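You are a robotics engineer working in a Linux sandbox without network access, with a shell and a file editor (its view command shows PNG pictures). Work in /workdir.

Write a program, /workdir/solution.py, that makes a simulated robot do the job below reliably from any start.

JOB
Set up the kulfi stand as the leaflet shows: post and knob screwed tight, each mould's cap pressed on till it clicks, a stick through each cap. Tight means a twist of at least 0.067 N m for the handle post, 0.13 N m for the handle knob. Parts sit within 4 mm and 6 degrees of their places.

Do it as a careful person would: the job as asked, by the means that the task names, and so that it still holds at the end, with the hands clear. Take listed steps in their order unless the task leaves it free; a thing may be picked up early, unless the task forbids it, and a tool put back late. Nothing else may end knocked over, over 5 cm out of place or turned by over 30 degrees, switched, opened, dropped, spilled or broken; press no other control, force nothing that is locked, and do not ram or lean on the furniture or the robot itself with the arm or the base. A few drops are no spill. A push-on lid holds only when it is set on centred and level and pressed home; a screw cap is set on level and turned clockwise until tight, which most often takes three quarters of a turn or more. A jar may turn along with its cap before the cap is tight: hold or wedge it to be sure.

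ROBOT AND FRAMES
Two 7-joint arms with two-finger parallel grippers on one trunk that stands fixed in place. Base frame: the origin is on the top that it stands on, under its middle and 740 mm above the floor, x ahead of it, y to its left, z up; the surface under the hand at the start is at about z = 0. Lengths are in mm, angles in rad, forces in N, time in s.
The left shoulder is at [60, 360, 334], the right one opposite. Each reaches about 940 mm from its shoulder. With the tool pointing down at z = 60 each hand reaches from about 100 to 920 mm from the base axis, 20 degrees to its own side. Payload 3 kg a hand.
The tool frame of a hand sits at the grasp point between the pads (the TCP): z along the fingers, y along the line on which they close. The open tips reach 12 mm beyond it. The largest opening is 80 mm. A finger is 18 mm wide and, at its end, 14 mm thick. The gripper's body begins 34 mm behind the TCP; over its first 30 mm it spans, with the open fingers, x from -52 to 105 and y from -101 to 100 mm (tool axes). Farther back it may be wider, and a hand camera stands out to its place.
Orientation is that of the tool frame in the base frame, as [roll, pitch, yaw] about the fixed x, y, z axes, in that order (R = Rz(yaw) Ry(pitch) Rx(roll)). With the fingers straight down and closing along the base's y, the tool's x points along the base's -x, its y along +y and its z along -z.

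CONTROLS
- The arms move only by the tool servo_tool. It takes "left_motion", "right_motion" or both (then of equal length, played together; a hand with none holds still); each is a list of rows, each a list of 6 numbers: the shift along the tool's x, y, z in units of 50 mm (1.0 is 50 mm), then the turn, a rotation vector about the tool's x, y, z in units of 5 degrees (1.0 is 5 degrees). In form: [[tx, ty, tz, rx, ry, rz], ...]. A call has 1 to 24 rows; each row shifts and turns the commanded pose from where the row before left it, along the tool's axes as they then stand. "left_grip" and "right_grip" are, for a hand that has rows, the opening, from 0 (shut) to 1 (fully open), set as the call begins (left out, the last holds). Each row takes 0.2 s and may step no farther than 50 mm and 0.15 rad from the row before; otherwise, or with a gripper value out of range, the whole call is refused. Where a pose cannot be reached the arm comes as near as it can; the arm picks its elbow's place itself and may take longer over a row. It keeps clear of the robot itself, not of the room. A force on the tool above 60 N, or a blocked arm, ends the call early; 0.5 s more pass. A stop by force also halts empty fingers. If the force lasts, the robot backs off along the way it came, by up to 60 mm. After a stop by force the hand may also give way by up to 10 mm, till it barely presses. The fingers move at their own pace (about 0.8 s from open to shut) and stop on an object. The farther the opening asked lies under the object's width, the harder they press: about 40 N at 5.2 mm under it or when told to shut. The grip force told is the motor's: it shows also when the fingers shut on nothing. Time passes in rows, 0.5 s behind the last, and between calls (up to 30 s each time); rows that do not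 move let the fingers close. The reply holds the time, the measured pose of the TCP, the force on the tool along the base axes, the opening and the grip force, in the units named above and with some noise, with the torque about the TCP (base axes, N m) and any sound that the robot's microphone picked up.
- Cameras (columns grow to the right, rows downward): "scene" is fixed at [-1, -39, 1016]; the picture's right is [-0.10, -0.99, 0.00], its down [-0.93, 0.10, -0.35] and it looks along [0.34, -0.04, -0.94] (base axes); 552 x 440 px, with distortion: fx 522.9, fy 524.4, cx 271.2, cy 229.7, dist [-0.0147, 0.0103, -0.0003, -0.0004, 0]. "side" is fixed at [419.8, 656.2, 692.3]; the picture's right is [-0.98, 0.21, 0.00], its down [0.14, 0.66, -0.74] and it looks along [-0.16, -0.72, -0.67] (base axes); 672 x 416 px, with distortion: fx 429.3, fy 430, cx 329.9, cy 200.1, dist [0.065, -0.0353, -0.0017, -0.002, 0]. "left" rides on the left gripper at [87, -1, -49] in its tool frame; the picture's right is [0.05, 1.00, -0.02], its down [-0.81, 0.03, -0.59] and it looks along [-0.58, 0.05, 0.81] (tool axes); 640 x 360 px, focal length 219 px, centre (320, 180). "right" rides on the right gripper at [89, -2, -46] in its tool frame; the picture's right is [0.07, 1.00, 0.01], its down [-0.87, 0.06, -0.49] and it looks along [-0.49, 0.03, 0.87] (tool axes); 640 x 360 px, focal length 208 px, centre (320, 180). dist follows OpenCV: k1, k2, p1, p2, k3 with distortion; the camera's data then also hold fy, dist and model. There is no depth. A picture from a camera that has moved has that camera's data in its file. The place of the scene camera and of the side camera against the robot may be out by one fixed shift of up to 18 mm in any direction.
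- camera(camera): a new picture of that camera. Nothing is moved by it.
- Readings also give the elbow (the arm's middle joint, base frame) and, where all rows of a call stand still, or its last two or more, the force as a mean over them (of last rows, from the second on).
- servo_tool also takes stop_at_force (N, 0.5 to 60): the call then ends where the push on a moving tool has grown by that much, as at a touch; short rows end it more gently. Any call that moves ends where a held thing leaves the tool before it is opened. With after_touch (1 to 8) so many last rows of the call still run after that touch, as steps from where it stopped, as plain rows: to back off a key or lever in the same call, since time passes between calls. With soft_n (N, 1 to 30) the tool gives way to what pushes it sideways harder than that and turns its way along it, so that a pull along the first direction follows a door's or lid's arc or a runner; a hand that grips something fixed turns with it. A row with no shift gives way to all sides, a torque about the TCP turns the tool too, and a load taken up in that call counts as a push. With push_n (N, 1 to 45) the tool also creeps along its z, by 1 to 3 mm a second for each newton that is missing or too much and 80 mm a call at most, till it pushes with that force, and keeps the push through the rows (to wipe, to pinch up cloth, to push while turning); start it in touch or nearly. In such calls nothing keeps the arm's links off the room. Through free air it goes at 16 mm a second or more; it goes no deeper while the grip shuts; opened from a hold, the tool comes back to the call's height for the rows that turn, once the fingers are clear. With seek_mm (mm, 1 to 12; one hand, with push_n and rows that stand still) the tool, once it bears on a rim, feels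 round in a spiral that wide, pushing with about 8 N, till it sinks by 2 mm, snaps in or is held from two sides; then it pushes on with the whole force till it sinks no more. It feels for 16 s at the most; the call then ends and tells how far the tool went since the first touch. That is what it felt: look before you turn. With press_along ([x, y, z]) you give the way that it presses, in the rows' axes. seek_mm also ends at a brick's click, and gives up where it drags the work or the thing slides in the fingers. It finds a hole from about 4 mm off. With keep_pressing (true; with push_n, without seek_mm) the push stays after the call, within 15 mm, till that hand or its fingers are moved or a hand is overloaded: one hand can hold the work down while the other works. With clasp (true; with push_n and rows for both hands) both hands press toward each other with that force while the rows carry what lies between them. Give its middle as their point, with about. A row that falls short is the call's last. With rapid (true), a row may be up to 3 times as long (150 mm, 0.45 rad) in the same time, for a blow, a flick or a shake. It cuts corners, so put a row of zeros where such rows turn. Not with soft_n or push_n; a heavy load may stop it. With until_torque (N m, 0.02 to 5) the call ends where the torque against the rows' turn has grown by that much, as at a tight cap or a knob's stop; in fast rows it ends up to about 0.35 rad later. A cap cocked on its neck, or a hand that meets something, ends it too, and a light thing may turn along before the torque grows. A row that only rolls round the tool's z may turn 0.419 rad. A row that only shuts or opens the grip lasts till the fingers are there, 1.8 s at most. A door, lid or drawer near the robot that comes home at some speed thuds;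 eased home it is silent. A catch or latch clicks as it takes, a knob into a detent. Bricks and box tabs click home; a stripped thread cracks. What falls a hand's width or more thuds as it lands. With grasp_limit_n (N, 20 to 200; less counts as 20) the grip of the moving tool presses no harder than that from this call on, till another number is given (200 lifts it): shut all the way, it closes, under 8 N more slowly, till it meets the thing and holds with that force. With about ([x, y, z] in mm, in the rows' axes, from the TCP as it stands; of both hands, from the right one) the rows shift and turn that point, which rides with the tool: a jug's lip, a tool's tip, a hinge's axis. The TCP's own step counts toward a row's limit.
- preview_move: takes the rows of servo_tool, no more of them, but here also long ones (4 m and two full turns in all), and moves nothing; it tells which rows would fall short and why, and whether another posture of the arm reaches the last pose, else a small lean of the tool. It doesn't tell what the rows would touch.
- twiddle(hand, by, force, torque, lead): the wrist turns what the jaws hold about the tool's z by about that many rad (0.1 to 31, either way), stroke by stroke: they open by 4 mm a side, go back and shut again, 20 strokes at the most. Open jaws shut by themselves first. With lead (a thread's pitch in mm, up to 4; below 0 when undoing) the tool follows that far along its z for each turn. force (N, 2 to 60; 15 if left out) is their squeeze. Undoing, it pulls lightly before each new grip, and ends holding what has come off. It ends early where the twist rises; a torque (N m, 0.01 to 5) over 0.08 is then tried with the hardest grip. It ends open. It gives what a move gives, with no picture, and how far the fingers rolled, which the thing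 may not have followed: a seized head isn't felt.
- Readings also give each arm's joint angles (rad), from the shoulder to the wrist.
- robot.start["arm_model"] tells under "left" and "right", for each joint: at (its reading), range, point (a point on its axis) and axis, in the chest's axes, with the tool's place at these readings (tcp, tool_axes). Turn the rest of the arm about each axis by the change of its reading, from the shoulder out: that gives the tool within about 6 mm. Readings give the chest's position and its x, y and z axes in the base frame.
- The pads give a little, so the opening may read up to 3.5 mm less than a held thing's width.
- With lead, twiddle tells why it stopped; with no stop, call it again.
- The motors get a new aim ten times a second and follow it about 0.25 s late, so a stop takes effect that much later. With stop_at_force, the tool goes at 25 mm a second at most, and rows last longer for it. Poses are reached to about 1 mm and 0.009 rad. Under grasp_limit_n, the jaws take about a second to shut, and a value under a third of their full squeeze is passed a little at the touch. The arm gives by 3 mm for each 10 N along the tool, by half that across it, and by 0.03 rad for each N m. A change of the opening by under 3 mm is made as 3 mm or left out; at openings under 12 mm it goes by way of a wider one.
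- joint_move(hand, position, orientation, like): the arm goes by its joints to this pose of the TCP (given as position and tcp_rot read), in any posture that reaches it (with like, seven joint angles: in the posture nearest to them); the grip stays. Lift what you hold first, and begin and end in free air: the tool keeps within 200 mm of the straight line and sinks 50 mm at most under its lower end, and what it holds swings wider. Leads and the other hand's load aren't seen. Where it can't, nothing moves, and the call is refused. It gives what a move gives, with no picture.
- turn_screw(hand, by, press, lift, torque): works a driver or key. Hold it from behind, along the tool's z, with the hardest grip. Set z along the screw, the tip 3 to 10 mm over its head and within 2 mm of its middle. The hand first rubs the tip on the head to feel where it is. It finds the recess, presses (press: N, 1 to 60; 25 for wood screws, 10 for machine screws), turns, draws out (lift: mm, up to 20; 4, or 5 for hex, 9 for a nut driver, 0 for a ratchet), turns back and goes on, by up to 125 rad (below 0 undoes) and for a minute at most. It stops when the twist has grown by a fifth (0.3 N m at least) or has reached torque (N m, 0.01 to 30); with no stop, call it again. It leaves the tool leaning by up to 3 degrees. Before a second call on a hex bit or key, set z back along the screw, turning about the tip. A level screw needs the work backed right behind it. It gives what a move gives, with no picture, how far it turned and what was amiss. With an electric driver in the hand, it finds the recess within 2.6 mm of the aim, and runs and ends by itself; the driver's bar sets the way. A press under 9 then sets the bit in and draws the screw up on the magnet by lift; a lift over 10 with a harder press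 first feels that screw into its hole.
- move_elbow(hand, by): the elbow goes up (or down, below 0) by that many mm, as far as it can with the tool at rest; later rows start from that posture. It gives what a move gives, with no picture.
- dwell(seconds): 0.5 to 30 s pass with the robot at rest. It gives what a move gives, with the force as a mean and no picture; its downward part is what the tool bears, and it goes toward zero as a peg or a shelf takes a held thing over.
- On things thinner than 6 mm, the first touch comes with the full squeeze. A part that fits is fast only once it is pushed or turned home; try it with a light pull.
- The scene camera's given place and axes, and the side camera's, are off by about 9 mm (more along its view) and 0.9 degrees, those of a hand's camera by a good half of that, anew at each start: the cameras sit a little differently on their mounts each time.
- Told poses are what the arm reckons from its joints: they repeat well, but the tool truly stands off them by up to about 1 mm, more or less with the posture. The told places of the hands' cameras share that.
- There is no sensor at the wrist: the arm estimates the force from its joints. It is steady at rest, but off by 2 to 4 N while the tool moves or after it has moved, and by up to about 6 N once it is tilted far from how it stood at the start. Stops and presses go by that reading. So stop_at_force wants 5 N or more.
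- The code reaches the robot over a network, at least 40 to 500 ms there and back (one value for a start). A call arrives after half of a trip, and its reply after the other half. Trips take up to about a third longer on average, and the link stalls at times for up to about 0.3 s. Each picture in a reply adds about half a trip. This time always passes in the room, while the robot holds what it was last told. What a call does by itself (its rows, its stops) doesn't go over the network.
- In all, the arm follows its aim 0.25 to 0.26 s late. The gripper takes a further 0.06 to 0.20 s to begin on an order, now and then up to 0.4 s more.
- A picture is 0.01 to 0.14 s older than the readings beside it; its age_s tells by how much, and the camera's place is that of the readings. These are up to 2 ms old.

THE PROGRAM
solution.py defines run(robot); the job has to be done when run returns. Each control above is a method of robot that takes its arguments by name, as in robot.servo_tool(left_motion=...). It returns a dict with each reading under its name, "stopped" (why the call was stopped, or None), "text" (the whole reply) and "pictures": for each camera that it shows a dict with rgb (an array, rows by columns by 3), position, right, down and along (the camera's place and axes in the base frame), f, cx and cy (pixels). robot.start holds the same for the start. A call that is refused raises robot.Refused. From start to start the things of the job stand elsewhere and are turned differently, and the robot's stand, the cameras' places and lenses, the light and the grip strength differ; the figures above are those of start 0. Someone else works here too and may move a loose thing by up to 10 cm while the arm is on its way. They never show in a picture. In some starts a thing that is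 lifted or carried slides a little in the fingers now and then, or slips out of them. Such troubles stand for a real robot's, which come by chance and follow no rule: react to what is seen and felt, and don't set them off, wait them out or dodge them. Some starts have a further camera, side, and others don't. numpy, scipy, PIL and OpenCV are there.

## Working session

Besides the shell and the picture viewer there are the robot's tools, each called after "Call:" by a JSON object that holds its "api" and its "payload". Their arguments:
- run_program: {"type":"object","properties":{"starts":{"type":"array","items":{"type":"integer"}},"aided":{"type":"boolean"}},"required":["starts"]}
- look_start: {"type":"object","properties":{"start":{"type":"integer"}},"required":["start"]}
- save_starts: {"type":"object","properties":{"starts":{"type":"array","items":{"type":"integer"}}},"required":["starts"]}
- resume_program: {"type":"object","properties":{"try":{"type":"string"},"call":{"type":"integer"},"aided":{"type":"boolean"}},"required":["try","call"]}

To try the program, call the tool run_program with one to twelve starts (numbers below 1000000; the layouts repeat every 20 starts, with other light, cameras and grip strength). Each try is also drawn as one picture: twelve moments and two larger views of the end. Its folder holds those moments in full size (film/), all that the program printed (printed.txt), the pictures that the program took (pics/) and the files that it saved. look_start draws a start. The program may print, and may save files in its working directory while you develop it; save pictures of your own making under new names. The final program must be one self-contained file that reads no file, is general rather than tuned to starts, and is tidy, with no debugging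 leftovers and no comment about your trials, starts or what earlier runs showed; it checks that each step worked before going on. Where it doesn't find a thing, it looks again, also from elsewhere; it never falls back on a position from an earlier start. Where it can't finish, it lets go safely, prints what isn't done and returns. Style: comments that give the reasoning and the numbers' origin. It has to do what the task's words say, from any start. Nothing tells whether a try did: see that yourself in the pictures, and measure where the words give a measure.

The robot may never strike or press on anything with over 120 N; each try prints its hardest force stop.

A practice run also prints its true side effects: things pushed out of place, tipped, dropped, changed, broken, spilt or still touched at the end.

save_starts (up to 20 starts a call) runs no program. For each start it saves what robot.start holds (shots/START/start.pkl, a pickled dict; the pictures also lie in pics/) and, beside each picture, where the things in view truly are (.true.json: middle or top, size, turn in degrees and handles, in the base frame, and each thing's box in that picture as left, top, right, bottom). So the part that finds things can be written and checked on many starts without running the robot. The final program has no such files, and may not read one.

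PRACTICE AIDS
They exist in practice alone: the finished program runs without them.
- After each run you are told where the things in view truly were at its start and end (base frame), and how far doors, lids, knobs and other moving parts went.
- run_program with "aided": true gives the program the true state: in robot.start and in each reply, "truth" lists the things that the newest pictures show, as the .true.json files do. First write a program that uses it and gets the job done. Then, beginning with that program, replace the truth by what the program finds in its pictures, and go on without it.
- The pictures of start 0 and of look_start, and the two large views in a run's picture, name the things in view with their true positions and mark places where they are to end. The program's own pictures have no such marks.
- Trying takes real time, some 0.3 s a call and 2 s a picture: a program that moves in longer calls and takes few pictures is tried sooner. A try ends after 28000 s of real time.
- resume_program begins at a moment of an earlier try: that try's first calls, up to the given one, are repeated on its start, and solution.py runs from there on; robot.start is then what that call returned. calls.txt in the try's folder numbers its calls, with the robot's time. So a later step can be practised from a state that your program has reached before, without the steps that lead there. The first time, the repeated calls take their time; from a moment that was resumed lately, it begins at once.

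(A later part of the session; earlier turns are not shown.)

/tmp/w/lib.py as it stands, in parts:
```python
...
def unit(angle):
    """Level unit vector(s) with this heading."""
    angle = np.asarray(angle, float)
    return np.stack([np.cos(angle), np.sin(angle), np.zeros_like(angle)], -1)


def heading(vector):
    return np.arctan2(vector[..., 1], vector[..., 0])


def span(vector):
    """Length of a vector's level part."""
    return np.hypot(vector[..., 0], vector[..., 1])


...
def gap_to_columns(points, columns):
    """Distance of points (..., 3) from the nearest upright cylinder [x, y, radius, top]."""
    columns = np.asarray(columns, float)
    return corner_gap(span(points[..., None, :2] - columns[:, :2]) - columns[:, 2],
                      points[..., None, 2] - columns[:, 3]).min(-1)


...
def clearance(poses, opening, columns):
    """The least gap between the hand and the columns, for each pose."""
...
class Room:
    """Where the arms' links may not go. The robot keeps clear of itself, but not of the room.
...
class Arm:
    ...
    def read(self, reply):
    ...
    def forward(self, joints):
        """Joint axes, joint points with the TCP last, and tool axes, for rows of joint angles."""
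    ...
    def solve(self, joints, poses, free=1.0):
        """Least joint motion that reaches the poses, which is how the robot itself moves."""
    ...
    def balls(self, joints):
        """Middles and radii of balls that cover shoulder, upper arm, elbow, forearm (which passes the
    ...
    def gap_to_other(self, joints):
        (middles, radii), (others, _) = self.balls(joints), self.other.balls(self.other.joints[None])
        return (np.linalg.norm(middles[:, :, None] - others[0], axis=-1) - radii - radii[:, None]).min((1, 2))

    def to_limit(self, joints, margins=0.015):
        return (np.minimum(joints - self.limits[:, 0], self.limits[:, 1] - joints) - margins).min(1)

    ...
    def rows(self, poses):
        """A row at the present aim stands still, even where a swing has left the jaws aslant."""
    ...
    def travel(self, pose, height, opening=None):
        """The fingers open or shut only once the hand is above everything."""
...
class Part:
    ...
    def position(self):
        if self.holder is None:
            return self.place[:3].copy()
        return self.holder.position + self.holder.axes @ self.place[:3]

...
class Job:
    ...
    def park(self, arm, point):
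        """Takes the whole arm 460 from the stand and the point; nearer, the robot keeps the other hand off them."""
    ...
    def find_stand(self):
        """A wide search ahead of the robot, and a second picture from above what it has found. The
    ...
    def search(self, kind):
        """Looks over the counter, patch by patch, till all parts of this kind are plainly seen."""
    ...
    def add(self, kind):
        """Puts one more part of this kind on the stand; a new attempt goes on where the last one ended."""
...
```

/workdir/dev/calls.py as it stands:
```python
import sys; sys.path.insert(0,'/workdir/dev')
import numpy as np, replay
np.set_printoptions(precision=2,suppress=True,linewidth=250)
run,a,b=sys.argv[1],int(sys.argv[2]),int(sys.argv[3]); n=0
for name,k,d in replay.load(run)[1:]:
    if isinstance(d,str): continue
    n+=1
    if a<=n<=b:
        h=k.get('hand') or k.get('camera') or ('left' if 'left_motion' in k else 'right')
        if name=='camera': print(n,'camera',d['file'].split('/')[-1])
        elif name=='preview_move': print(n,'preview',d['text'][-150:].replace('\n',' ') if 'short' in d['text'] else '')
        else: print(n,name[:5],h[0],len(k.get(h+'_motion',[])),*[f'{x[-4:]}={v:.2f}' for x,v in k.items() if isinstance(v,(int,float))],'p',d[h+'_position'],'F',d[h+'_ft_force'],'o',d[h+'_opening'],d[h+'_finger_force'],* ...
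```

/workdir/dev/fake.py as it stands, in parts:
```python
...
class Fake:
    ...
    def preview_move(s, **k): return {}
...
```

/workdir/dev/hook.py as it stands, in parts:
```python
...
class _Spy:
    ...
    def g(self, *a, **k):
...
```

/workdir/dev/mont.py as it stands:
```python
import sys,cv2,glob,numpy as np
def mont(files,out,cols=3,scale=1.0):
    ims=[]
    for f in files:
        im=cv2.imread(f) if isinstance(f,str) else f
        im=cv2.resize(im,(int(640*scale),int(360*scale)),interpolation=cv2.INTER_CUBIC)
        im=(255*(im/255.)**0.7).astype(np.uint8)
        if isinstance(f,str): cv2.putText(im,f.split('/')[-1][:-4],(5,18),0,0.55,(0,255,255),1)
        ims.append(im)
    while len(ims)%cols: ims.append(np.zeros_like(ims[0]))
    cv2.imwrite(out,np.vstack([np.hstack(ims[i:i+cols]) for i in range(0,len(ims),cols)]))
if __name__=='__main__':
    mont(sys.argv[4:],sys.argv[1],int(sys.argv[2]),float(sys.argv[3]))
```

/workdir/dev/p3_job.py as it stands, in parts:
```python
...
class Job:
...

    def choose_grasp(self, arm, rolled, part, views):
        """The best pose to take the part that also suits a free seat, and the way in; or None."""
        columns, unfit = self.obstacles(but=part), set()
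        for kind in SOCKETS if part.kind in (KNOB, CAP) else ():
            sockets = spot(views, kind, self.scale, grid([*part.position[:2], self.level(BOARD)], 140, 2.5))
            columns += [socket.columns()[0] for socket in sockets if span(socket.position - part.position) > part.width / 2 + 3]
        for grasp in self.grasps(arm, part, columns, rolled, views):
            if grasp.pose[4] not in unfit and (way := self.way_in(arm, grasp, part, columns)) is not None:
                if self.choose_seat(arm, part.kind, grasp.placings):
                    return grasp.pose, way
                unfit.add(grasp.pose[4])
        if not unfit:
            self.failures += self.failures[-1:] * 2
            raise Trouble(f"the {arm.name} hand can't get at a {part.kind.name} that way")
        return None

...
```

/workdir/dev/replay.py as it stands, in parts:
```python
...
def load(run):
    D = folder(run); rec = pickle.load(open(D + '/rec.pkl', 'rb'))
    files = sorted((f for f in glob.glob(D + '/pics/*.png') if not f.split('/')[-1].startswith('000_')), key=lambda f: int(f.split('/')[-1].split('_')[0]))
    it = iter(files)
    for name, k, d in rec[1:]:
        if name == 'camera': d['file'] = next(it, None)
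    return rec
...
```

View /workdir/v/a.png

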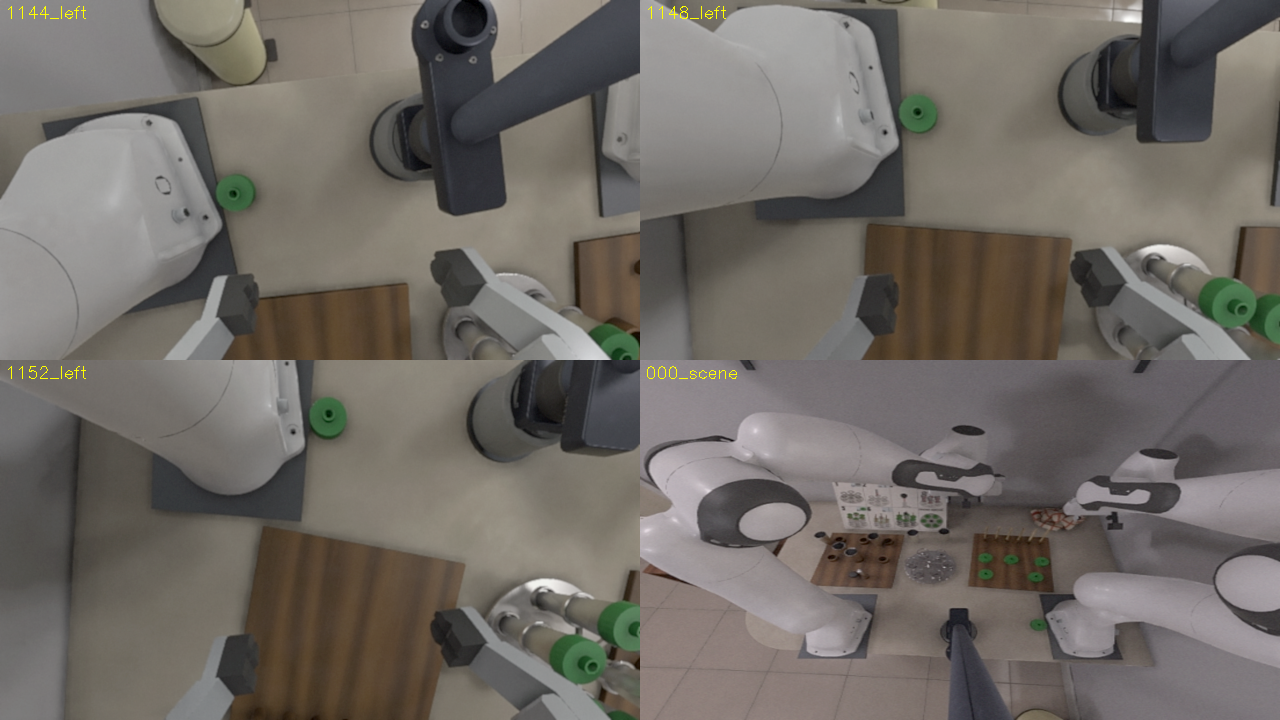

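```bash
cd /workdir; cat > /tmp/w/exp.py <<'E'


def run(robot):
    import pickle
    job = Job(robot)
    job.find_stand()
    y = job.stand.position[1]
    c = job.counter
    if y > 140: targets = [([188, 349, c + 8 + 62], 28), ([92, 466, c + 20], 42)]
    elif y > 50: targets = [([25, -239, 12], 60)]
    else: targets = [([-26, 73, c + 21], 43)]
    out = []
    for point, opening in targets:
        point = np.array(point, float)
        for arm in job.arms:
            job.park(arm.other, point)
            arm.travel(np.array([*(arm.base + 400 * unit(-0.6 * arm.side))[:2], 260, -0.6 * arm.side, 0]), 260, opening)
            for lean in (-0.6, -0.3, 0, 0.3, 0.6, 0.9, 1.15):
                for yaw in np.radians(np.arange(-180, 180, 20)):
                    pose = np.array([*point, yaw, lean])
                    try:
                        r = robot.preview_move(**{f"{arm.name}_motion": arm.rows([pose])})["text"]
                    except robot.Refused as e:
                        r = "REF " + str(e)
                    out.append((arm.name, pose, r))
    pickle.dump(out, open("map.pkl", "wb"))
E
dev/bexp
```

```text
(no output)
```

Call:
{"api": "run_program", "payload": {"starts": [71,86,75], "aided": true}}

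```text
start 71: the program ran to its end; ended at 81 s after 269 calls; force stops 0; side effects: none; picture: runs/037_start71/film.png
truly, at the start (base frame, mm): kulfi stand middle [297.0, 95.0, 29.0], turned -96.0 degrees; kulfi mould middle [364.0, 396.0, 46.0], turned -114.0 degrees; kulfi stick middle [445.0, -99.0, 68.0], turned 84.0 degrees; kulfi mould middle [332.0, 350.0, 46.0], turned 45.0 degrees; kulfi stick middle [440.0, -139.0, 68.0], turned 84.0 degrees; kulfi mould middle [420.0, 290.0, 46.0], turned 101.0 degrees; kulfi stick middle [436.0, -178.0, 68.0], turned 84.0 degrees; kulfi mould middle [427.0, 474.0, 46.0], turned -68.0 degrees; kulfi stick middle [432.0, -218.0, 68.0], turned 84.0 degrees; kulfi mould middle [445.0, 158.0, 38.0], turned -122.0 degrees; kulfi stick middle [428.0, -258.0, 68.0], turned 84.0 degrees; kulfi mould middle [452.0, 48.0, 38.0], turned 119.0 degrees; kulfi stick middle [424.0, -297.0, 68.0], turned 84.0 degrees; handle post middle [240.0, 310.0, 46.0], turned 119.0 degrees; handle knob middle [246.0, 348.0, 16.0], turned -125.0 degrees; kulfi mould cap middle [252.0, -94.0, 12.0], turned -134.0 degrees
truly, at the end (base frame, mm): kulfi stand middle [297.0, 95.0, 29.0], turned -96.0 degrees; kulfi mould middle [364.0, 396.0, 46.0], turned -114.0 degrees; kulfi stick middle [445.0, -99.0, 68.0], turned 84.0 degrees; kulfi mould middle [332.0, 350.0, 46.0], turned 45.0 degrees; kulfi stick middle [440.0, -139.0, 68.0], turned 84.0 degrees; kulfi mould middle [420.0, 290.0, 46.0], turned 101.0 degrees; kulfi stick middle [436.0, -178.0, 68.0], turned 84.0 degrees; kulfi mould middle [427.0, 474.0, 46.0], turned -68.0 degrees; kulfi stick middle [432.0, -218.0, 68.0], turned 84.0 degrees; kulfi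 mould middle [445.0, 158.0, 38.0], turned -122.0 degrees; kulfi stick middle [428.0, -258.0, 68.0], turned 84.0 degrees; kulfi mould middle [452.0, 48.0, 38.0], turned 119.0 degrees; kulfi stick middle [424.0, -297.0, 68.0], turned 84.0 degrees; handle post middle [240.0, 310.0, 46.0], turned 119.0 degrees; handle knob middle [246.0, 348.0, 16.0], turned -125.0 degrees; kulfi mould cap middle [252.0, -94.0, 12.0], turned -134.0 degrees

start 86: the program ran to its end; ended at 182 s after 534 calls; force stops 0; side effects: none; picture: runs/037_start86/film.png
truly, at the start (base frame, mm): kulfi stand middle [285.0, 164.0, 22.0], turned -81.0 degrees; kulfi mould middle [244.0, 452.0, 38.0], turned 150.0 degrees; kulfi stick middle [434.0, 3.0, 59.0], turned 100.0 degrees; kulfi mould middle [409.0, 333.0, 38.0], turned -82.0 degrees; kulfi stick middle [441.0, -34.0, 59.0], turned 100.0 degrees; kulfi mould middle [407.0, 224.0, 30.0], turned 106.0 degrees; kulfi stick middle [447.0, -71.0, 59.0], turned 100.0 degrees; kulfi mould middle [341.0, 521.0, 38.0], turned -139.0 degrees; kulfi stick middle [454.0, -108.0, 59.0], turned 100.0 degrees; kulfi mould middle [319.0, 412.0, 38.0], turned -114.0 degrees; kulfi stick middle [460.0, -145.0, 59.0], turned 100.0 degrees; kulfi mould middle [351.0, 322.0, 38.0], turned 152.0 degrees; kulfi stick middle [467.0, -182.0, 59.0], turned 100.0 degrees; handle post middle [188.0, 349.0, 38.0], turned 111.0 degrees; handle knob middle [92.0, 466.0, 2.0], turned -72.0 degrees; kulfi mould cap middle [123.0, -88.0, -1.0], turned -139.0 degrees
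truly, at the end (base frame, mm): kulfi stand middle [285.0, 164.0, 22.0], turned -81.0 degrees; kulfi mould middle [244.0, 452.0, 38.0], turned 150.0 degrees; kulfi stick middle [434.0, 3.0, 59.0], turned 100.0 degrees; kulfi mould middle [409.0, 333.0, 38.0], turned -82.0 degrees; kulfi stick middle [441.0, -34.0, 59.0], turned 100.0 degrees; kulfi mould middle [407.0, 224.0, 30.0], turned 106.0 degrees; kulfi stick middle [447.0, -71.0, 59.0], turned 100.0 degrees; kulfi mould middle [341.0, 521.0, 38.0], turned -139.0 degrees; kulfi stick middle [454.0, -108.0, 59.0], turned 100.0 degrees; kulfi mould middle [319.0, 412.0, 38.0], turned -114.0 degrees; kulfi stick middle [460.0, -145.0, 59.0], turned 100.0 degrees; kulfi mould middle [351.0, 322.0, 38.0], turned 152.0 degrees; kulfi stick middle [467.0, -182.0, 59.0], turned 100.0 degrees; handle post middle [188.0, 349.0, 38.0], turned 111.0 degrees; handle knob middle [92.0, 466.0, 2.0], turned -72.0 degrees; kulfi mould cap middle [123.0, -88.0, -1.0], turned -139.0 degrees

start 75: the program ran to its end; ended at 116 s after 269 calls; force stops 0; side effects: none; picture: runs/037_start75/film.png
truly, at the start (base frame, mm): kulfi stand middle [275.0, -72.0, 23.0], turned -59.0 degrees; kulfi mould middle [168.0, 262.0, 40.0], turned -54.0 degrees; kulfi stick middle [479.0, -145.0, 62.0], turned 121.0 degrees; kulfi mould middle [170.0, 168.0, 40.0], turned 41.0 degrees; kulfi stick middle [499.0, -179.0, 62.0], turned 121.0 degrees; kulfi mould middle [250.0, 91.0, 40.0], turned -147.0 degrees; kulfi stick middle [519.0, -212.0, 62.0], turned 121.0 degrees; kulfi mould middle [382.0, 60.0, 32.0], turned -3.0 degrees; kulfi stick middle [539.0, -246.0, 62.0], turned 121.0 degrees; kulfi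 mould middle [257.0, 223.0, 40.0], turned 45.0 degrees; kulfi stick middle [565.0, -290.0, 62.0], turned -149.0 degrees; kulfi mould middle [304.0, 149.0, 40.0], turned 158.0 degrees; kulfi stick middle [579.0, -313.0, 62.0], turned 121.0 degrees; handle post middle [119.0, 84.0, 40.0], turned -138.0 degrees; handle knob middle [-26.0, 73.0, 3.0], turned 36.0 degrees; kulfi mould cap middle [227.0, -364.0, -1.0], turned 145.0 degrees
truly, at the end (base frame, mm): kulfi stand middle [275.0, -72.0, 23.0], turned -59.0 degrees; kulfi mould middle [168.0, 262.0, 40.0], turned -54.0 degrees; kulfi stick middle [479.0, -145.0, 62.0], turned 121.0 degrees; kulfi mould middle [170.0, 168.0, 40.0], turned 41.0 degrees; kulfi stick middle [499.0, -179.0, 62.0], turned 121.0 degrees; kulfi mould middle [250.0, 91.0, 40.0], turned -147.0 degrees; kulfi stick middle [519.0, -212.0, 62.0], turned 121.0 degrees; kulfi mould middle [382.0, 60.0, 32.0], turned -3.0 degrees; kulfi stick middle [539.0, -246.0, 62.0], turned 121.0 degrees; kulfi mould middle [257.0, 223.0, 40.0], turned 45.0 degrees; kulfi stick middle [565.0, -290.0, 62.0], turned -149.0 degrees; kulfi mould middle [304.0, 149.0, 40.0], turned 158.0 degrees; kulfi stick middle [579.0, -313.0, 62.0], turned 121.0 degrees; handle post middle [119.0, 84.0, 40.0], turned -138.0 degrees; handle knob middle [-26.0, 73.0, 3.0], turned 36.0 degrees; kulfi mould cap middle [227.0, -364.0, -1.0], turned 145.0 degrees
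```

```bash
cd /workdir; cat > /tmp/w/m1.py <<'E'
import pickle,re,numpy as np
from collections import Counter
for r in (71,86,75):
    out=pickle.load(open(f'/workdir/runs/037_start{r}/map.pkl','rb'))
    def code(t):
        if 'short' not in t: return 'O'
        if 'another posture' in t: return 'p'
        if 'it does with' in t: return '~'
        return '.'
    for i in range(0,len(out),252):
        print(r,out[i][1][:3],'left | right; yaw -180..160')
        for k in range(7): print(f'{out[i+18*k][1][4]:5.2f}',''.join(code(o[2]) for o in out[i+18*k:i+18*k+18]),'|',''.join(code(o[2]) for o in out[i+126+18*k:i+126+18*k+18]))
print(out[3][2][-330:])
E
python3 /tmp/w/m1.py
```

```text
71 [  25. -239.   12.] left | right; yaw -180..160
-0.60 ...~pO~........... | ...~~~~...........
-0.30 ...~~~~........... | ....~~~...........
 0.00 .................. | ..................
 0.30 .................. | ..................
 0.60 ............~.~.~. | ............~.~~..
 0.90 ...........~O~.p.. | ...........~~p~p~.
 1.15 ~........~~~O~~~~~ | ~.........~~p~~p~~
86 [188. 349.  65.] left | right; yaw -180..160
-0.60 ~~~.............~~ | OO~.............~O
-0.30 ~~..............~~ | ~~~.............~~
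 0.00 ~.........~....... | ~.................
 0.30 .......~~~~....... | .......~~~~~......
 0.60 .......~~~~~...... | .......~OOO~......
 0.90 .......~OOO~...... | .......~OO~.......
 1.15 .......~OOO~...... | ......~~OO~.......
86 [ 92. 466.  15.] left | right; yaw -180..160
-0.60 .~~~p~~........... | ..................
-0.30 ..~~~~............ | ..................
 0.00 .................. | ..................
 0.30 .................. | ..................
 0.60 ..........~~~~~~.. | ..................
 0.90 ..........~~~~~~.. | ..................
 1.15 ........~~~pppp~~. | ..................
75 [-26.  73.  16.] left | right; yaw -180..160
-0.60 ...~pppp~......... | ...~pppp~.........
-0.30 ...~pppp~....~.... | ...~~~pp~....~....
 0.00 ....~~~~.....~~.~. | ....~~~~.....~.~~.
 0.30 ....~~~~....~~~~~~ | ......~~....~~~~~.
 0.60 ............~pppp~ | ............~pp~p~
 0.90 ............~~~ppp | ............~~pppp
 1.15 ~..........~~~~ppp | ~..........~~~~ppp
left hand would fall short: row 1 (row 1: joint 4 at its end (1 is at the shoulder); short by 286.0 mm and 0.942 rad; no clear posture reaches the last pose from here; it does with the tool turned by [0.087, -0.227, 0.105] rad about the base axes)
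```

```bash
cd /workdir; for r in 031_start6 032_start66 036_start86 036_start75 035_start55 031_start15; do echo == $r; grep -E "choose_grasp.*(knob|post)|< take (knob|post)|TROUBLE" runs/$r/log.txt | sed 's/  */ /g; s/\[ /[/g; s/ \]/]/g; s/(V,V,V)//; s/choose_grasp/cg/' | cut -c1-150 | awk '/take knob/{print; exit} {print}' | tail -9; done
```

```text
== 031_start6
== 032_start66
[66 98s] !! TROUBLE the pictures of the stand don't agree in calibrate
[125 170s] < cg left post[187.84 348.48 -2.43]  = ([187.84 348.48 59.42 -0.48 0.9],True)
[133 182s] < take post = open 14.6 w 15.0 held [-48.38 0. 38.07 0. 0. 0.]
[249 363s] < cg left knob[91.97 465.4 -10.6]  = ([91.97 465.4 14.53 1.23 1.],True)
[259 377s] < take knob = open 27.4 w 29.1 held [-23.18 0. 14.98 0. 0. 0.]
== 036_start86
[302 469s] < cg right True post[188.2 349.63 -2.98]  = [188.2 349.63 59.27 -0.7 1.] ROLLED [1.39 0.73 -0.19 1.66 1.48 1.01 0.92]
[306 482s] !! TROUBLE the right arm can't roll its forearm there in take
[331 512s] !! TROUBLE the right hand can't get at a post that way in cg
[347 542s] < cg left True post[187.95 349.11 -3.54]  = [187.95 349.11 58.71 0.52 0.9] ROLLED [1.77 1.17 -1.76 2.9 0.79 1.98 -0.62]
[356 560s] !! TROUBLE the left arm can't roll its forearm there in take
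[379 594s] < cg left False post[187.76 349.01 -3.57]  = [187.76 349.01 58.68 -0.48 1.] 
[389 612s] < take post = open 14.6 w 15.1 held [-52.37 0. 33.91 0. 0. 0.]
[510 804s] < cg left False knob[91.63 465.78 -11.89]  = [91.63 465.78 13.24 1.28 1.] 
[521 822s] < take knob = open 27.2 w 29.2 held [-23.63 0. 15.44 0. 0. 0.]
== 036_start75
[327 649s] !! TROUBLE the right arm can't roll its forearm there in take
[355 689s] < cg right True knob[-25.17 72.2 -9.44]  = [-25.17 72.2 11.09 4.8 -0.45] ROLLED [0.59 0.65 1.19 2.23 -0.56 1.21 -2.61]
[362 736s] !! TROUBLE the right arm can't roll its forearm there in take
[391 791s] < cg left True knob[-25.17 72.2 -9.44]  = [-25.17 72.2 11.09 -7.85 -0.45] ROLLED [1.39 -0.06 0.36 2.84 -2.55 0.11 -3.55]
[413 841s] !! TROUBLE the grip missed a knob in take
[451 911s] < cg left False knob[-5.51 139.75 -10.17]  = None
[451 911s] !! TROUBLE no free seat was within reach in turn_stand
[486 959s] < cg right False knob[-5.19 139.98 -10.27]  = [-5.19 139.98 10.27 0.44 0.45] 
[495 980s] < take knob = open 28.2 w 30.3 held [-8.7 0. 18.71 0. 0. 0.]
== 035_start55
[352 561s] !! TROUBLE the left hand can't get at a knob in cg
[375 604s] !! TROUBLE the left hand can't get at a knob in cg
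[397 656s] !! TROUBLE the left hand can't get at a knob in cg
[425 724s] < cg right knob[-26.09 73.12 -10.42]  = [-26.09 73.12 14.71 2.01 1.] ROLLED [2.55 0.97 -0.8 1.77 0.34 1.67 -0.52]
[429 736s] !! TROUBLE the right arm can't roll its forearm there in take
[449 770s] !! TROUBLE the left hand can't get at a knob in cg
[472 815s] !! TROUBLE the left hand can't get at a knob in cg
[501 887s] < cg right knob[-26.07 73.01 -10.42]  = [-26.07 73.01 14.71 2.01 1.] ROLLED [2.55 0.97 -0.8 1.77 0.34 1.67 -0.52]
[505 901s] !! TROUBLE the right arm can't roll its forearm there in take
== 031_start15
```

```bash
cd /tmp/w; cat > j1.py <<'E'
import sys,glob,pickle,types; sys.path.insert(0,'/workdir/dev')
import numpy as np, lib as M
np.set_printoptions(precision=0,suppress=True,linewidth=200)
rows=[]
for D in sorted(glob.glob('/workdir/runs/03[1-6]_*')):
    try: rec=pickle.load(open(D+'/rec.pkl','rb'))
    except Exception: continue
    j=M.Job(types.SimpleNamespace(start=rec[0][2]))
    for name,k,d in rec[1:]:
        if name=='joint_move' and 'like' in k:
            a=j.left if k['hand']=='left' else j.right; q=np.array([a.joints,k['like']]); m,r=a.balls(q); idx=[7,8,12,13,14,15]
            tcp=a.forward(q)[1][:,7]
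            own=(M.gap_to_columns(m[:,idx],[[*a.base[:2],72,420]])-r[idx]).min(); oth=(M.gap_to_columns(m[:,:-1],[[*a.other.base[:2],72,420]])-r[:-1]).min()
            pole=np.hypot(m[...,0]+(m[...,2]-100)/4,m[...,1])-25; mast=(np.minimum(M.gap_to_columns(m,M.Room.MAST),pole)-r)[:,:-1].min()
            up=(np.linalg.norm(m[:,idx,None]-m[:,None,:5],axis=-1)-r[idx,None]-r[:5]).min()
            rows.append((isinstance(d,str),np.array([own,up,oth,mast,a.gap_to_other(q).min(),tcp[:,2].min(),100*a.to_limit(q,0).min(),100*np.abs(q[1]-q[0]).max()]),D[-11:],d if isinstance(d,str) else ''))
        if not isinstance(d,str) and 'left_opening' in d:
            for a in j.arms: a.read(d)
pickle.dump(rows,open('jm.pkl','wb'))
print('own upper otherbase mast otherarm z limit step'); seen=set()
for r in rows:
    if r[0] and (key:=tuple((r[1][:6]/12).round())) not in seen: seen.add(key); print(r[1],r[2],r[3][:40])
ok=np.array([r[1] for r in rows if not r[0]]); print(len(ok)); print(np.sort(ok,0)[[0,1,2,4,8,16]])
E
python3 j1.py
```

```text
own upper otherbase mast otherarm z limit step
[ 99. 115. 517. 236. 465. 192.   0. 261.] 032_start41 it found no way there; nothing moved
[567. 370.  43. 125.  23. 203.  78.  20.] 032_start43 it found no way there; nothing moved
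[492. 370.  48. 140.   8. 206.  79.  89.] 032_start43 it found no way there; nothing moved
[564. 370.  44. 126.  24. 204.  80.  18.] 032_start43 it found no way there; nothing moved
[ 99. 114. 528. 241. 478. 195.   1. 290.] 032_start43 it found no way there; nothing moved
[493. 371.  73. 137.  80. 265.  78.  64.] 032_start44 it found no way there; nothing moved
[325. 321.  60.  67.  33. 219.  82.  53.] 032_start48 it found no way there; nothing moved
[406. 359.  58. 146.  19. 185. 115.  58.] 032_start48 it found no way there; nothing moved
[413. 362.  69. 146.  61. 184. 122.  32.] 032_start49 it found no way there; nothing moved
[144. 110. 372.  82. 336. 187.  16. 195.] 032_start49 it found no way there; nothing moved
[333. 331.  66. 135.  10. 218.  86.  36.] 035_start55 it found no way there; nothing moved
[377. 348.  55.  19.  19. 216. 103. 116.] 035_start55 it found no way there; nothing moved
[381. 349.  42.  31.   7. 204. 103. 120.] 035_start55 it found no way there; nothing moved
[315. 279.  67.  62.  38. 219.  79. 113.] 035_start55 it found no way there; nothing moved
[394. 361.  82.  35.  26. 376.  46.  23.] 035_start55 it found no way there; nothing moved
[328. 328.  55.  58.  23. 208.  83.  26.] 035_start55 it found no way there; nothing moved
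[308. 313.  55.  27.  25. 206.  75.  15.] 035_start55 it found no way there; nothing moved
[328. 303.  60.  96.  26. 187.  88.  56.] 036_start68 it found no way there; nothing moved
[325. 327.  60.  69.  48. 219.  82.  27.] 036_start68 it found no way there; nothing moved
[300. 262.  75.  85.  36. 193.  75. 131.] 036_start68 it found no way there; nothing moved
[458. 367.  48. 223.  29. 171.  90.  25.] 036_start69 it found no way there; nothing moved
[467. 368.  80. 142.  29. 191.  50.  32.] 036_start69 it found no way there; nothing moved
[253. 239.  87.  36.  52. 127.  60.  24.] 036_start75 it found no way there; nothing moved
[276. 240.  95.  27.  62. 140.  62.  27.] 036_start75 it found no way there; nothing moved
[286. 247.  80.  56.  47. 144.  66.  26.] 036_start75 it found no way there; nothing moved
[298. 264.  75.  47.  45. 154.  71.  20.] 036_start75 it found no way there; nothing moved
[ 66.  85. 585. 270. 527. 129.  30.  22.] 036_start86 it found no way there; nothing moved
[358. 333.  53. 108.  24. 139. 100.  30.] 036_start86 it found no way there; nothing moved
[436. 364.  97. 154.  62. 188. 109.  26.] 036_start86 it found no way there; nothing moved
[ 81.  89. 496. 211. 403. 122.  29.  25.] 036_start86 it found no way there; nothing moved
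[ 81.  77. 285.  92. 253. 150.  16.  28.] 036_start86 it found no way there; nothing moved
[576. 362. 104. 111.  45. 242.  44.  64.] 036_start86 it found no way there; nothing moved
4417
[[ 37.  47.  42.   8.   3.  46.   4.   7.]
 [ 38.  57.  42.  10.   9.  51.   5.  10.]
 [ 40.  60.  45.  11.  13.  64.   7.  11.]
 [ 42.  61.  47.  12.  15.  84.   7.  14.]
 [ 44.  66.  49.  13.  22.  92.   7.  15.]
 [ 56.  75.  56.  16.  28. 104.   8.  15.]]
```

```bash
cd /tmp/w; cat > m2.py <<'E'
import pickle,numpy as np,lib as M
cols=[c for y in (360,-360) for c in ([60,y,76,400],[15,y,102,160])]+M.Room.MAST
for r,ops in ((71,[60]),(86,[28,42]),(75,[43])):
    out=pickle.load(open(f'/workdir/runs/037_start{r}/map.pkl','rb'))
    ok=lambda t:'short' not in t or 'another posture' in t
    for i,op in zip(range(0,len(out),252),ops):
        print(r)
        for k in range(7):
            P=[o[1] for o in out[i+18*k:i+18*k+18]]; g=M.clearance(P,op,cols)
            print(f'{P[0][4]:5.2f}',''.join(f'{max(x,-9):3.0f}'+('*' if ok(a[2]) or ok(b[2]) else ' ') for x,a,b in zip(g,out[i+18*k:],out[i+126+18*k:])).replace(' -9 ','    '))
E
python3 m2.py
```

```text
71
-0.60              -6  -0* -3*                                                
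-0.30                                                                         
 0.00                                                                         
 0.30                                                                         
 0.60                                                                         
 0.90                                                  -8* -4* -7  -9*        
 1.15                                                  -7*  6   1  -9*        
86
-0.60  33* 28* 18                                                   1  26  30*
-0.30  14  10   7                                                      11  11 
 0.00  -2  -4                                                          -6  -4 
 0.30                                              -1                         
 0.60                           1   1  -4* -2* -3*  7                         
 0.90                          12  24  26* 29* 25* 23  -5                     
 1.15                          21  25  34* 37* 29* 23   3                     
86
-0.60      -6   7   9   4* -7                                                 
-0.30                                                                         
 0.00                                                                         
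 0.30                                                                         
 0.60                                                                         
 0.90                                          -2   3   5   1  -6             
 1.15                                          -1   6* 14*  4* -5*            
75
-0.60              -8   2* 12*  2* -9*                                        
-0.30                  -0* -0* -9* -9*                                        
 0.00                                                                         
 0.30                                                                         
 0.60                                                  -8  -7* -5* -5* -9*    
 0.90                                                       1  11*  9* -9* -9*
 1.15                                                  -8   2  11  10* -9* -9*
```

```bash
cd /tmp/w; cat > j2.py <<'E'
import sys,glob,pickle,types,re; sys.path.insert(0,'/workdir/dev')
import numpy as np, lib as M
from scipy.spatial.transform import Rotation as R
np.set_printoptions(precision=2,suppress=True,linewidth=200)
N='u1 u2 u3 s- s+ e- e+ wb w f1 f2 fb h1 h2 y+ y- cam'.split(); seen=set()
for D in sys.argv[1:]:
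    rec=pickle.load(open('/workdir/runs/'+D+'/rec.pkl','rb')); j=M.Job(types.SimpleNamespace(start=rec[0][2]))
    for name,k,d in rec[1:]:
        if isinstance(d,str): continue
        if name=='preview_move' and (g:=re.search(r"\(row (\d+): the arm would meet (the robot's body|itself)",d['text'])):
            a=j.left if 'left_motion' in k else j.right; p,A,q=a.position,a.axes,a.joints[None]
            for row in np.array(k[a.name+'_motion'])[:int(g[1])]:
                p=p+A@row[:3]*50; A=A@R.from_rotvec(np.radians(row[3:]*5)).as_matrix()
                pose=np.array([*p,M.heading(A[:,1])-np.pi/2,np.arctan2(A[2,0],-A[2,2])]); q=a.solve(q,pose[None])[0]
            m,r=a.balls(q); G=M.gap_to_columns(m[0,7:],[[*a.base[:2],72,420]])-r[7:]; U=np.linalg.norm(m[0,7:,None]-m[0,None,3:5],axis=-1).min(1)-r[7:]-56
            if (key:=tuple((pose/[30,30,30,.3,.3]).round())) not in seen: seen.add(key); print(a.name[0],g[2][:8],pose,round(M.span(pose[:3]-a.base)),q[0],N[7+G.argmin()],G.min().round(),N[7+U.argmin()],U.min().round())
        if 'left_opening' in d:
            for a in j.arms: a.read(d)
E
python3 j2.py 036_start86 | head -20
```

```text
l the robo [187.87 349.2   99.68  -0.74   1.  ] 128 [ 0.71  0.02 -0.28  2.94 -0.27  1.17 -0.07] cam 38.0 cam 85.0
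l the robo [187.87 349.2   99.68   0.7    1.  ] 128 [ 0.36  0.01 -0.68  2.96  0.35  1.17  0.06] cam 38.0 w 88.0
r the robo [188.14 349.51  80.04  -3.58  -0.45] 721 [ 1.14  0.85  0.22  1.53  0.41  0.75 -1.72] f1 261.0 f1 305.0
r the robo [188.14 349.51  80.04  -3.32  -0.45] 721 [ 1.11  0.91  0.26  1.4   0.31  0.93 -1.88] f1 264.0 f1 306.0
r the robo [188.01 349.49  79.95  -3.32  -0.45] 721 [ 1.09  0.91  0.28  1.4   0.29  0.92 -1.87] f1 264.0 f1 305.0
```

```bash
cd /workdir; for r in 036_start62 036_start65 035_start51 035_start57; do echo == $r; grep -E "thud|leaves|left the|slip" runs/$r/log.txt | head -3 | cut -c1-150; done; grep -A14 -m1 -E "left the|leaves|slip" runs/036_start62/log.txt | cut -c1-170
```

```text
== 036_start62
[431 694s]    stopped: stopped in row 5 (left hand): the held thing left the tool; the commanded pose is now the measured one
[431 694s] !! TROUBLE stopped in row 5 (left hand): the held thing left the tool; the commanded pose is now the measured one in bring/get_clear/rise/_
== 036_start65
[442 844s]    stopped: stopped in row 3 (left hand): the held thing left the tool; the commanded pose is now the measured one
[442 844s] !! TROUBLE stopped in row 3 (left hand): the held thing left the tool; the commanded pose is now the measured one in take/move/_checked_pla
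[1332 2299s]    heard: thud
== 035_start51
[180 311s]    stopped: stopped in row 8 (left hand): the held thing left the tool; the commanded pose is now the measured one
[180 311s]    heard: thud
[180 311s] !! TROUBLE stopped in row 8 (left hand): the held thing left the tool; the commanded pose is now the measured one in bring/travel/_checked_
== 035_start57
[854 1115s]    stopped: stopped in row 5 (right hand): the held thing left the tool; the commanded pose is now the measured one
[854 1115s]    heard: thud
[854 1115s] !! TROUBLE stopped in row 5 (right hand): the held thing left the tool; the commanded pose is now the measured one in bring/travel/_checke
[431 694s]    stopped: stopped in row 5 (left hand): the held thing left the tool; the commanded pose is now the measured one
[431 694s] !! TROUBLE stopped in row 5 (left hand): the held thing left the tool; the commanded pose is now the measured one in bring/get_clear/rise/_checked_play/play
[431 694s] > recover
[434 698s] > add mould
[444 709s] < survey left [374.79 262.64  42.5 ] = 3 mould (398,314,6:0.99) (294,215,6:0.99) (437,240,6:0.97)
[454 720s] < survey left [225.36 249.56  42.5 ] = 3 mould (399,315,6:0.99) (294,216,6:0.98) (437,240,6:0.86)
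[464 733s] < survey left [ 75.93 236.49  42.5 ] = 3 mould (399,315,6:0.99) (294,216,6:0.98) (437,240,6:0.86)
[476 748s] < survey left [359.98 431.99  42.5 ] = 3 mould (294,216,6:0.98) (398,314,6:0.97) (437,240,6:0.86)
[487 765s] < survey left [210.55 418.92  42.5 ] = 3 mould (294,216,6:0.98) (398,314,6:0.97) (437,240,6:0.86)
[498 782s] < survey left [ 61.12 405.84  42.5 ] = 3 mould (294,216,6:0.98) (398,314,6:0.97) (437,240,6:0.86)
[510 800s] < survey left [391.35  73.36  42.5 ] = 3 mould (436,239,6:1.00) (294,216,6:0.98) (398,314,6:0.97) | stick (441,-134,6:0.51) (444,-140,-2:0.49)
[520 811s] < survey left [241.92  60.29  42.5 ] = 3 mould (436,239,6:1.00) (294,216,6:0.98) (398,314,6:0.97) | cap (274,-168,7:0.99) | stick (441,-134,6:0.51)
[529 821s] < survey left [92.49 47.21 42.5 ] = 3 mould (436,239,6:1.00) (294,216,6:0.98) (398,314,6:0.97) | cap (274,-168,7:0.99) | stick (441,-134,6:0.51)
[541 838s] < survey right [ 418.37 -235.46   42.5 ] = 3 mould (436,239,6:1.00) (294,216,6:0.98) (398,314,6:0.97) | cap (274,-168,7:0.99) (337,-386,6:0.88) (431,-397,5:0.8
[552 850s] < survey right [ 268.94 -248.53   42.5 ] = 3 mould (436,239,6:1.00) (294,216,6:0.98) (398,314,6:0.97) | cap (274,-168,7:0.97) (262,-332,7:0.97) (338,-385,7:0.9
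```

```bash
cd /workdir; f(){ python3 dev/calls.py $1 $2 $3 | grep camera | awk -v r=$1 '{printf "runs/%s/pics/%s ", r, $3}'; }; A=($(f 036_start62 432 454)); B=($(f 036_start65 1333 1345)); C=($(f 035_start51 181 290)); D=($(f 035_start57 855 960)); echo ${#A[@]} ${#B[@]} ${#C[@]} ${#D[@]}; grep -A12 -m1 "left the tool" runs/035_start57/log.txt | cut -c1-90 | tail -9; python3 dev/mont.py v/a.png 2 1 ${A[0]} ${A[2]} ${B[0]} ${C[21]}; echo ${A[0]} ${A[2]} ${B[0]} ${C[21]}
```

```text
6 0 28 18
[856 1117s] > add cap
[865 1124s] < survey right [ 409.66 -255.01    9.  ] = 3 cap (368,-252,2:0.98) (284,-463,-
[865 1124s] < choose_part cap = (right,cap[ 367.54 -251.59    1.7 ])
[875 1135s] < survey right [ 367.73 -251.41   11.14] = 3 cap (368,-252,0:0.98) (284,-463,-
[875 1135s] < nearest cap [ 367.54 -251.59    1.7 ] = [ 367.74 -251.59    0.4     0.      
[877 1135s] < choose_grasp right cap[ 367.74 -251.59    0.4 ] (V,V,V) = [ 368.09 -251.65  
[886 1148s] < take cap = open 49.3 w 50.4 held [-2.98  0.   15.37  0.    0.    0.  ]
[892 1155s] < track_stand (V) = 0.23 [293.36  -2.67  -7.27  26.9 ] err[-0.6  0.3 -0.1]
[894 1156s] < track_stand (V) = 0.42 [293.13  -2.83  -7.27  27.03] err[-0.9  0.2 -0.1]
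runs/036_start62/pics/483_left.png runs/036_start62/pics/490_left.png runs/035_start51/pics/302_left.png
```

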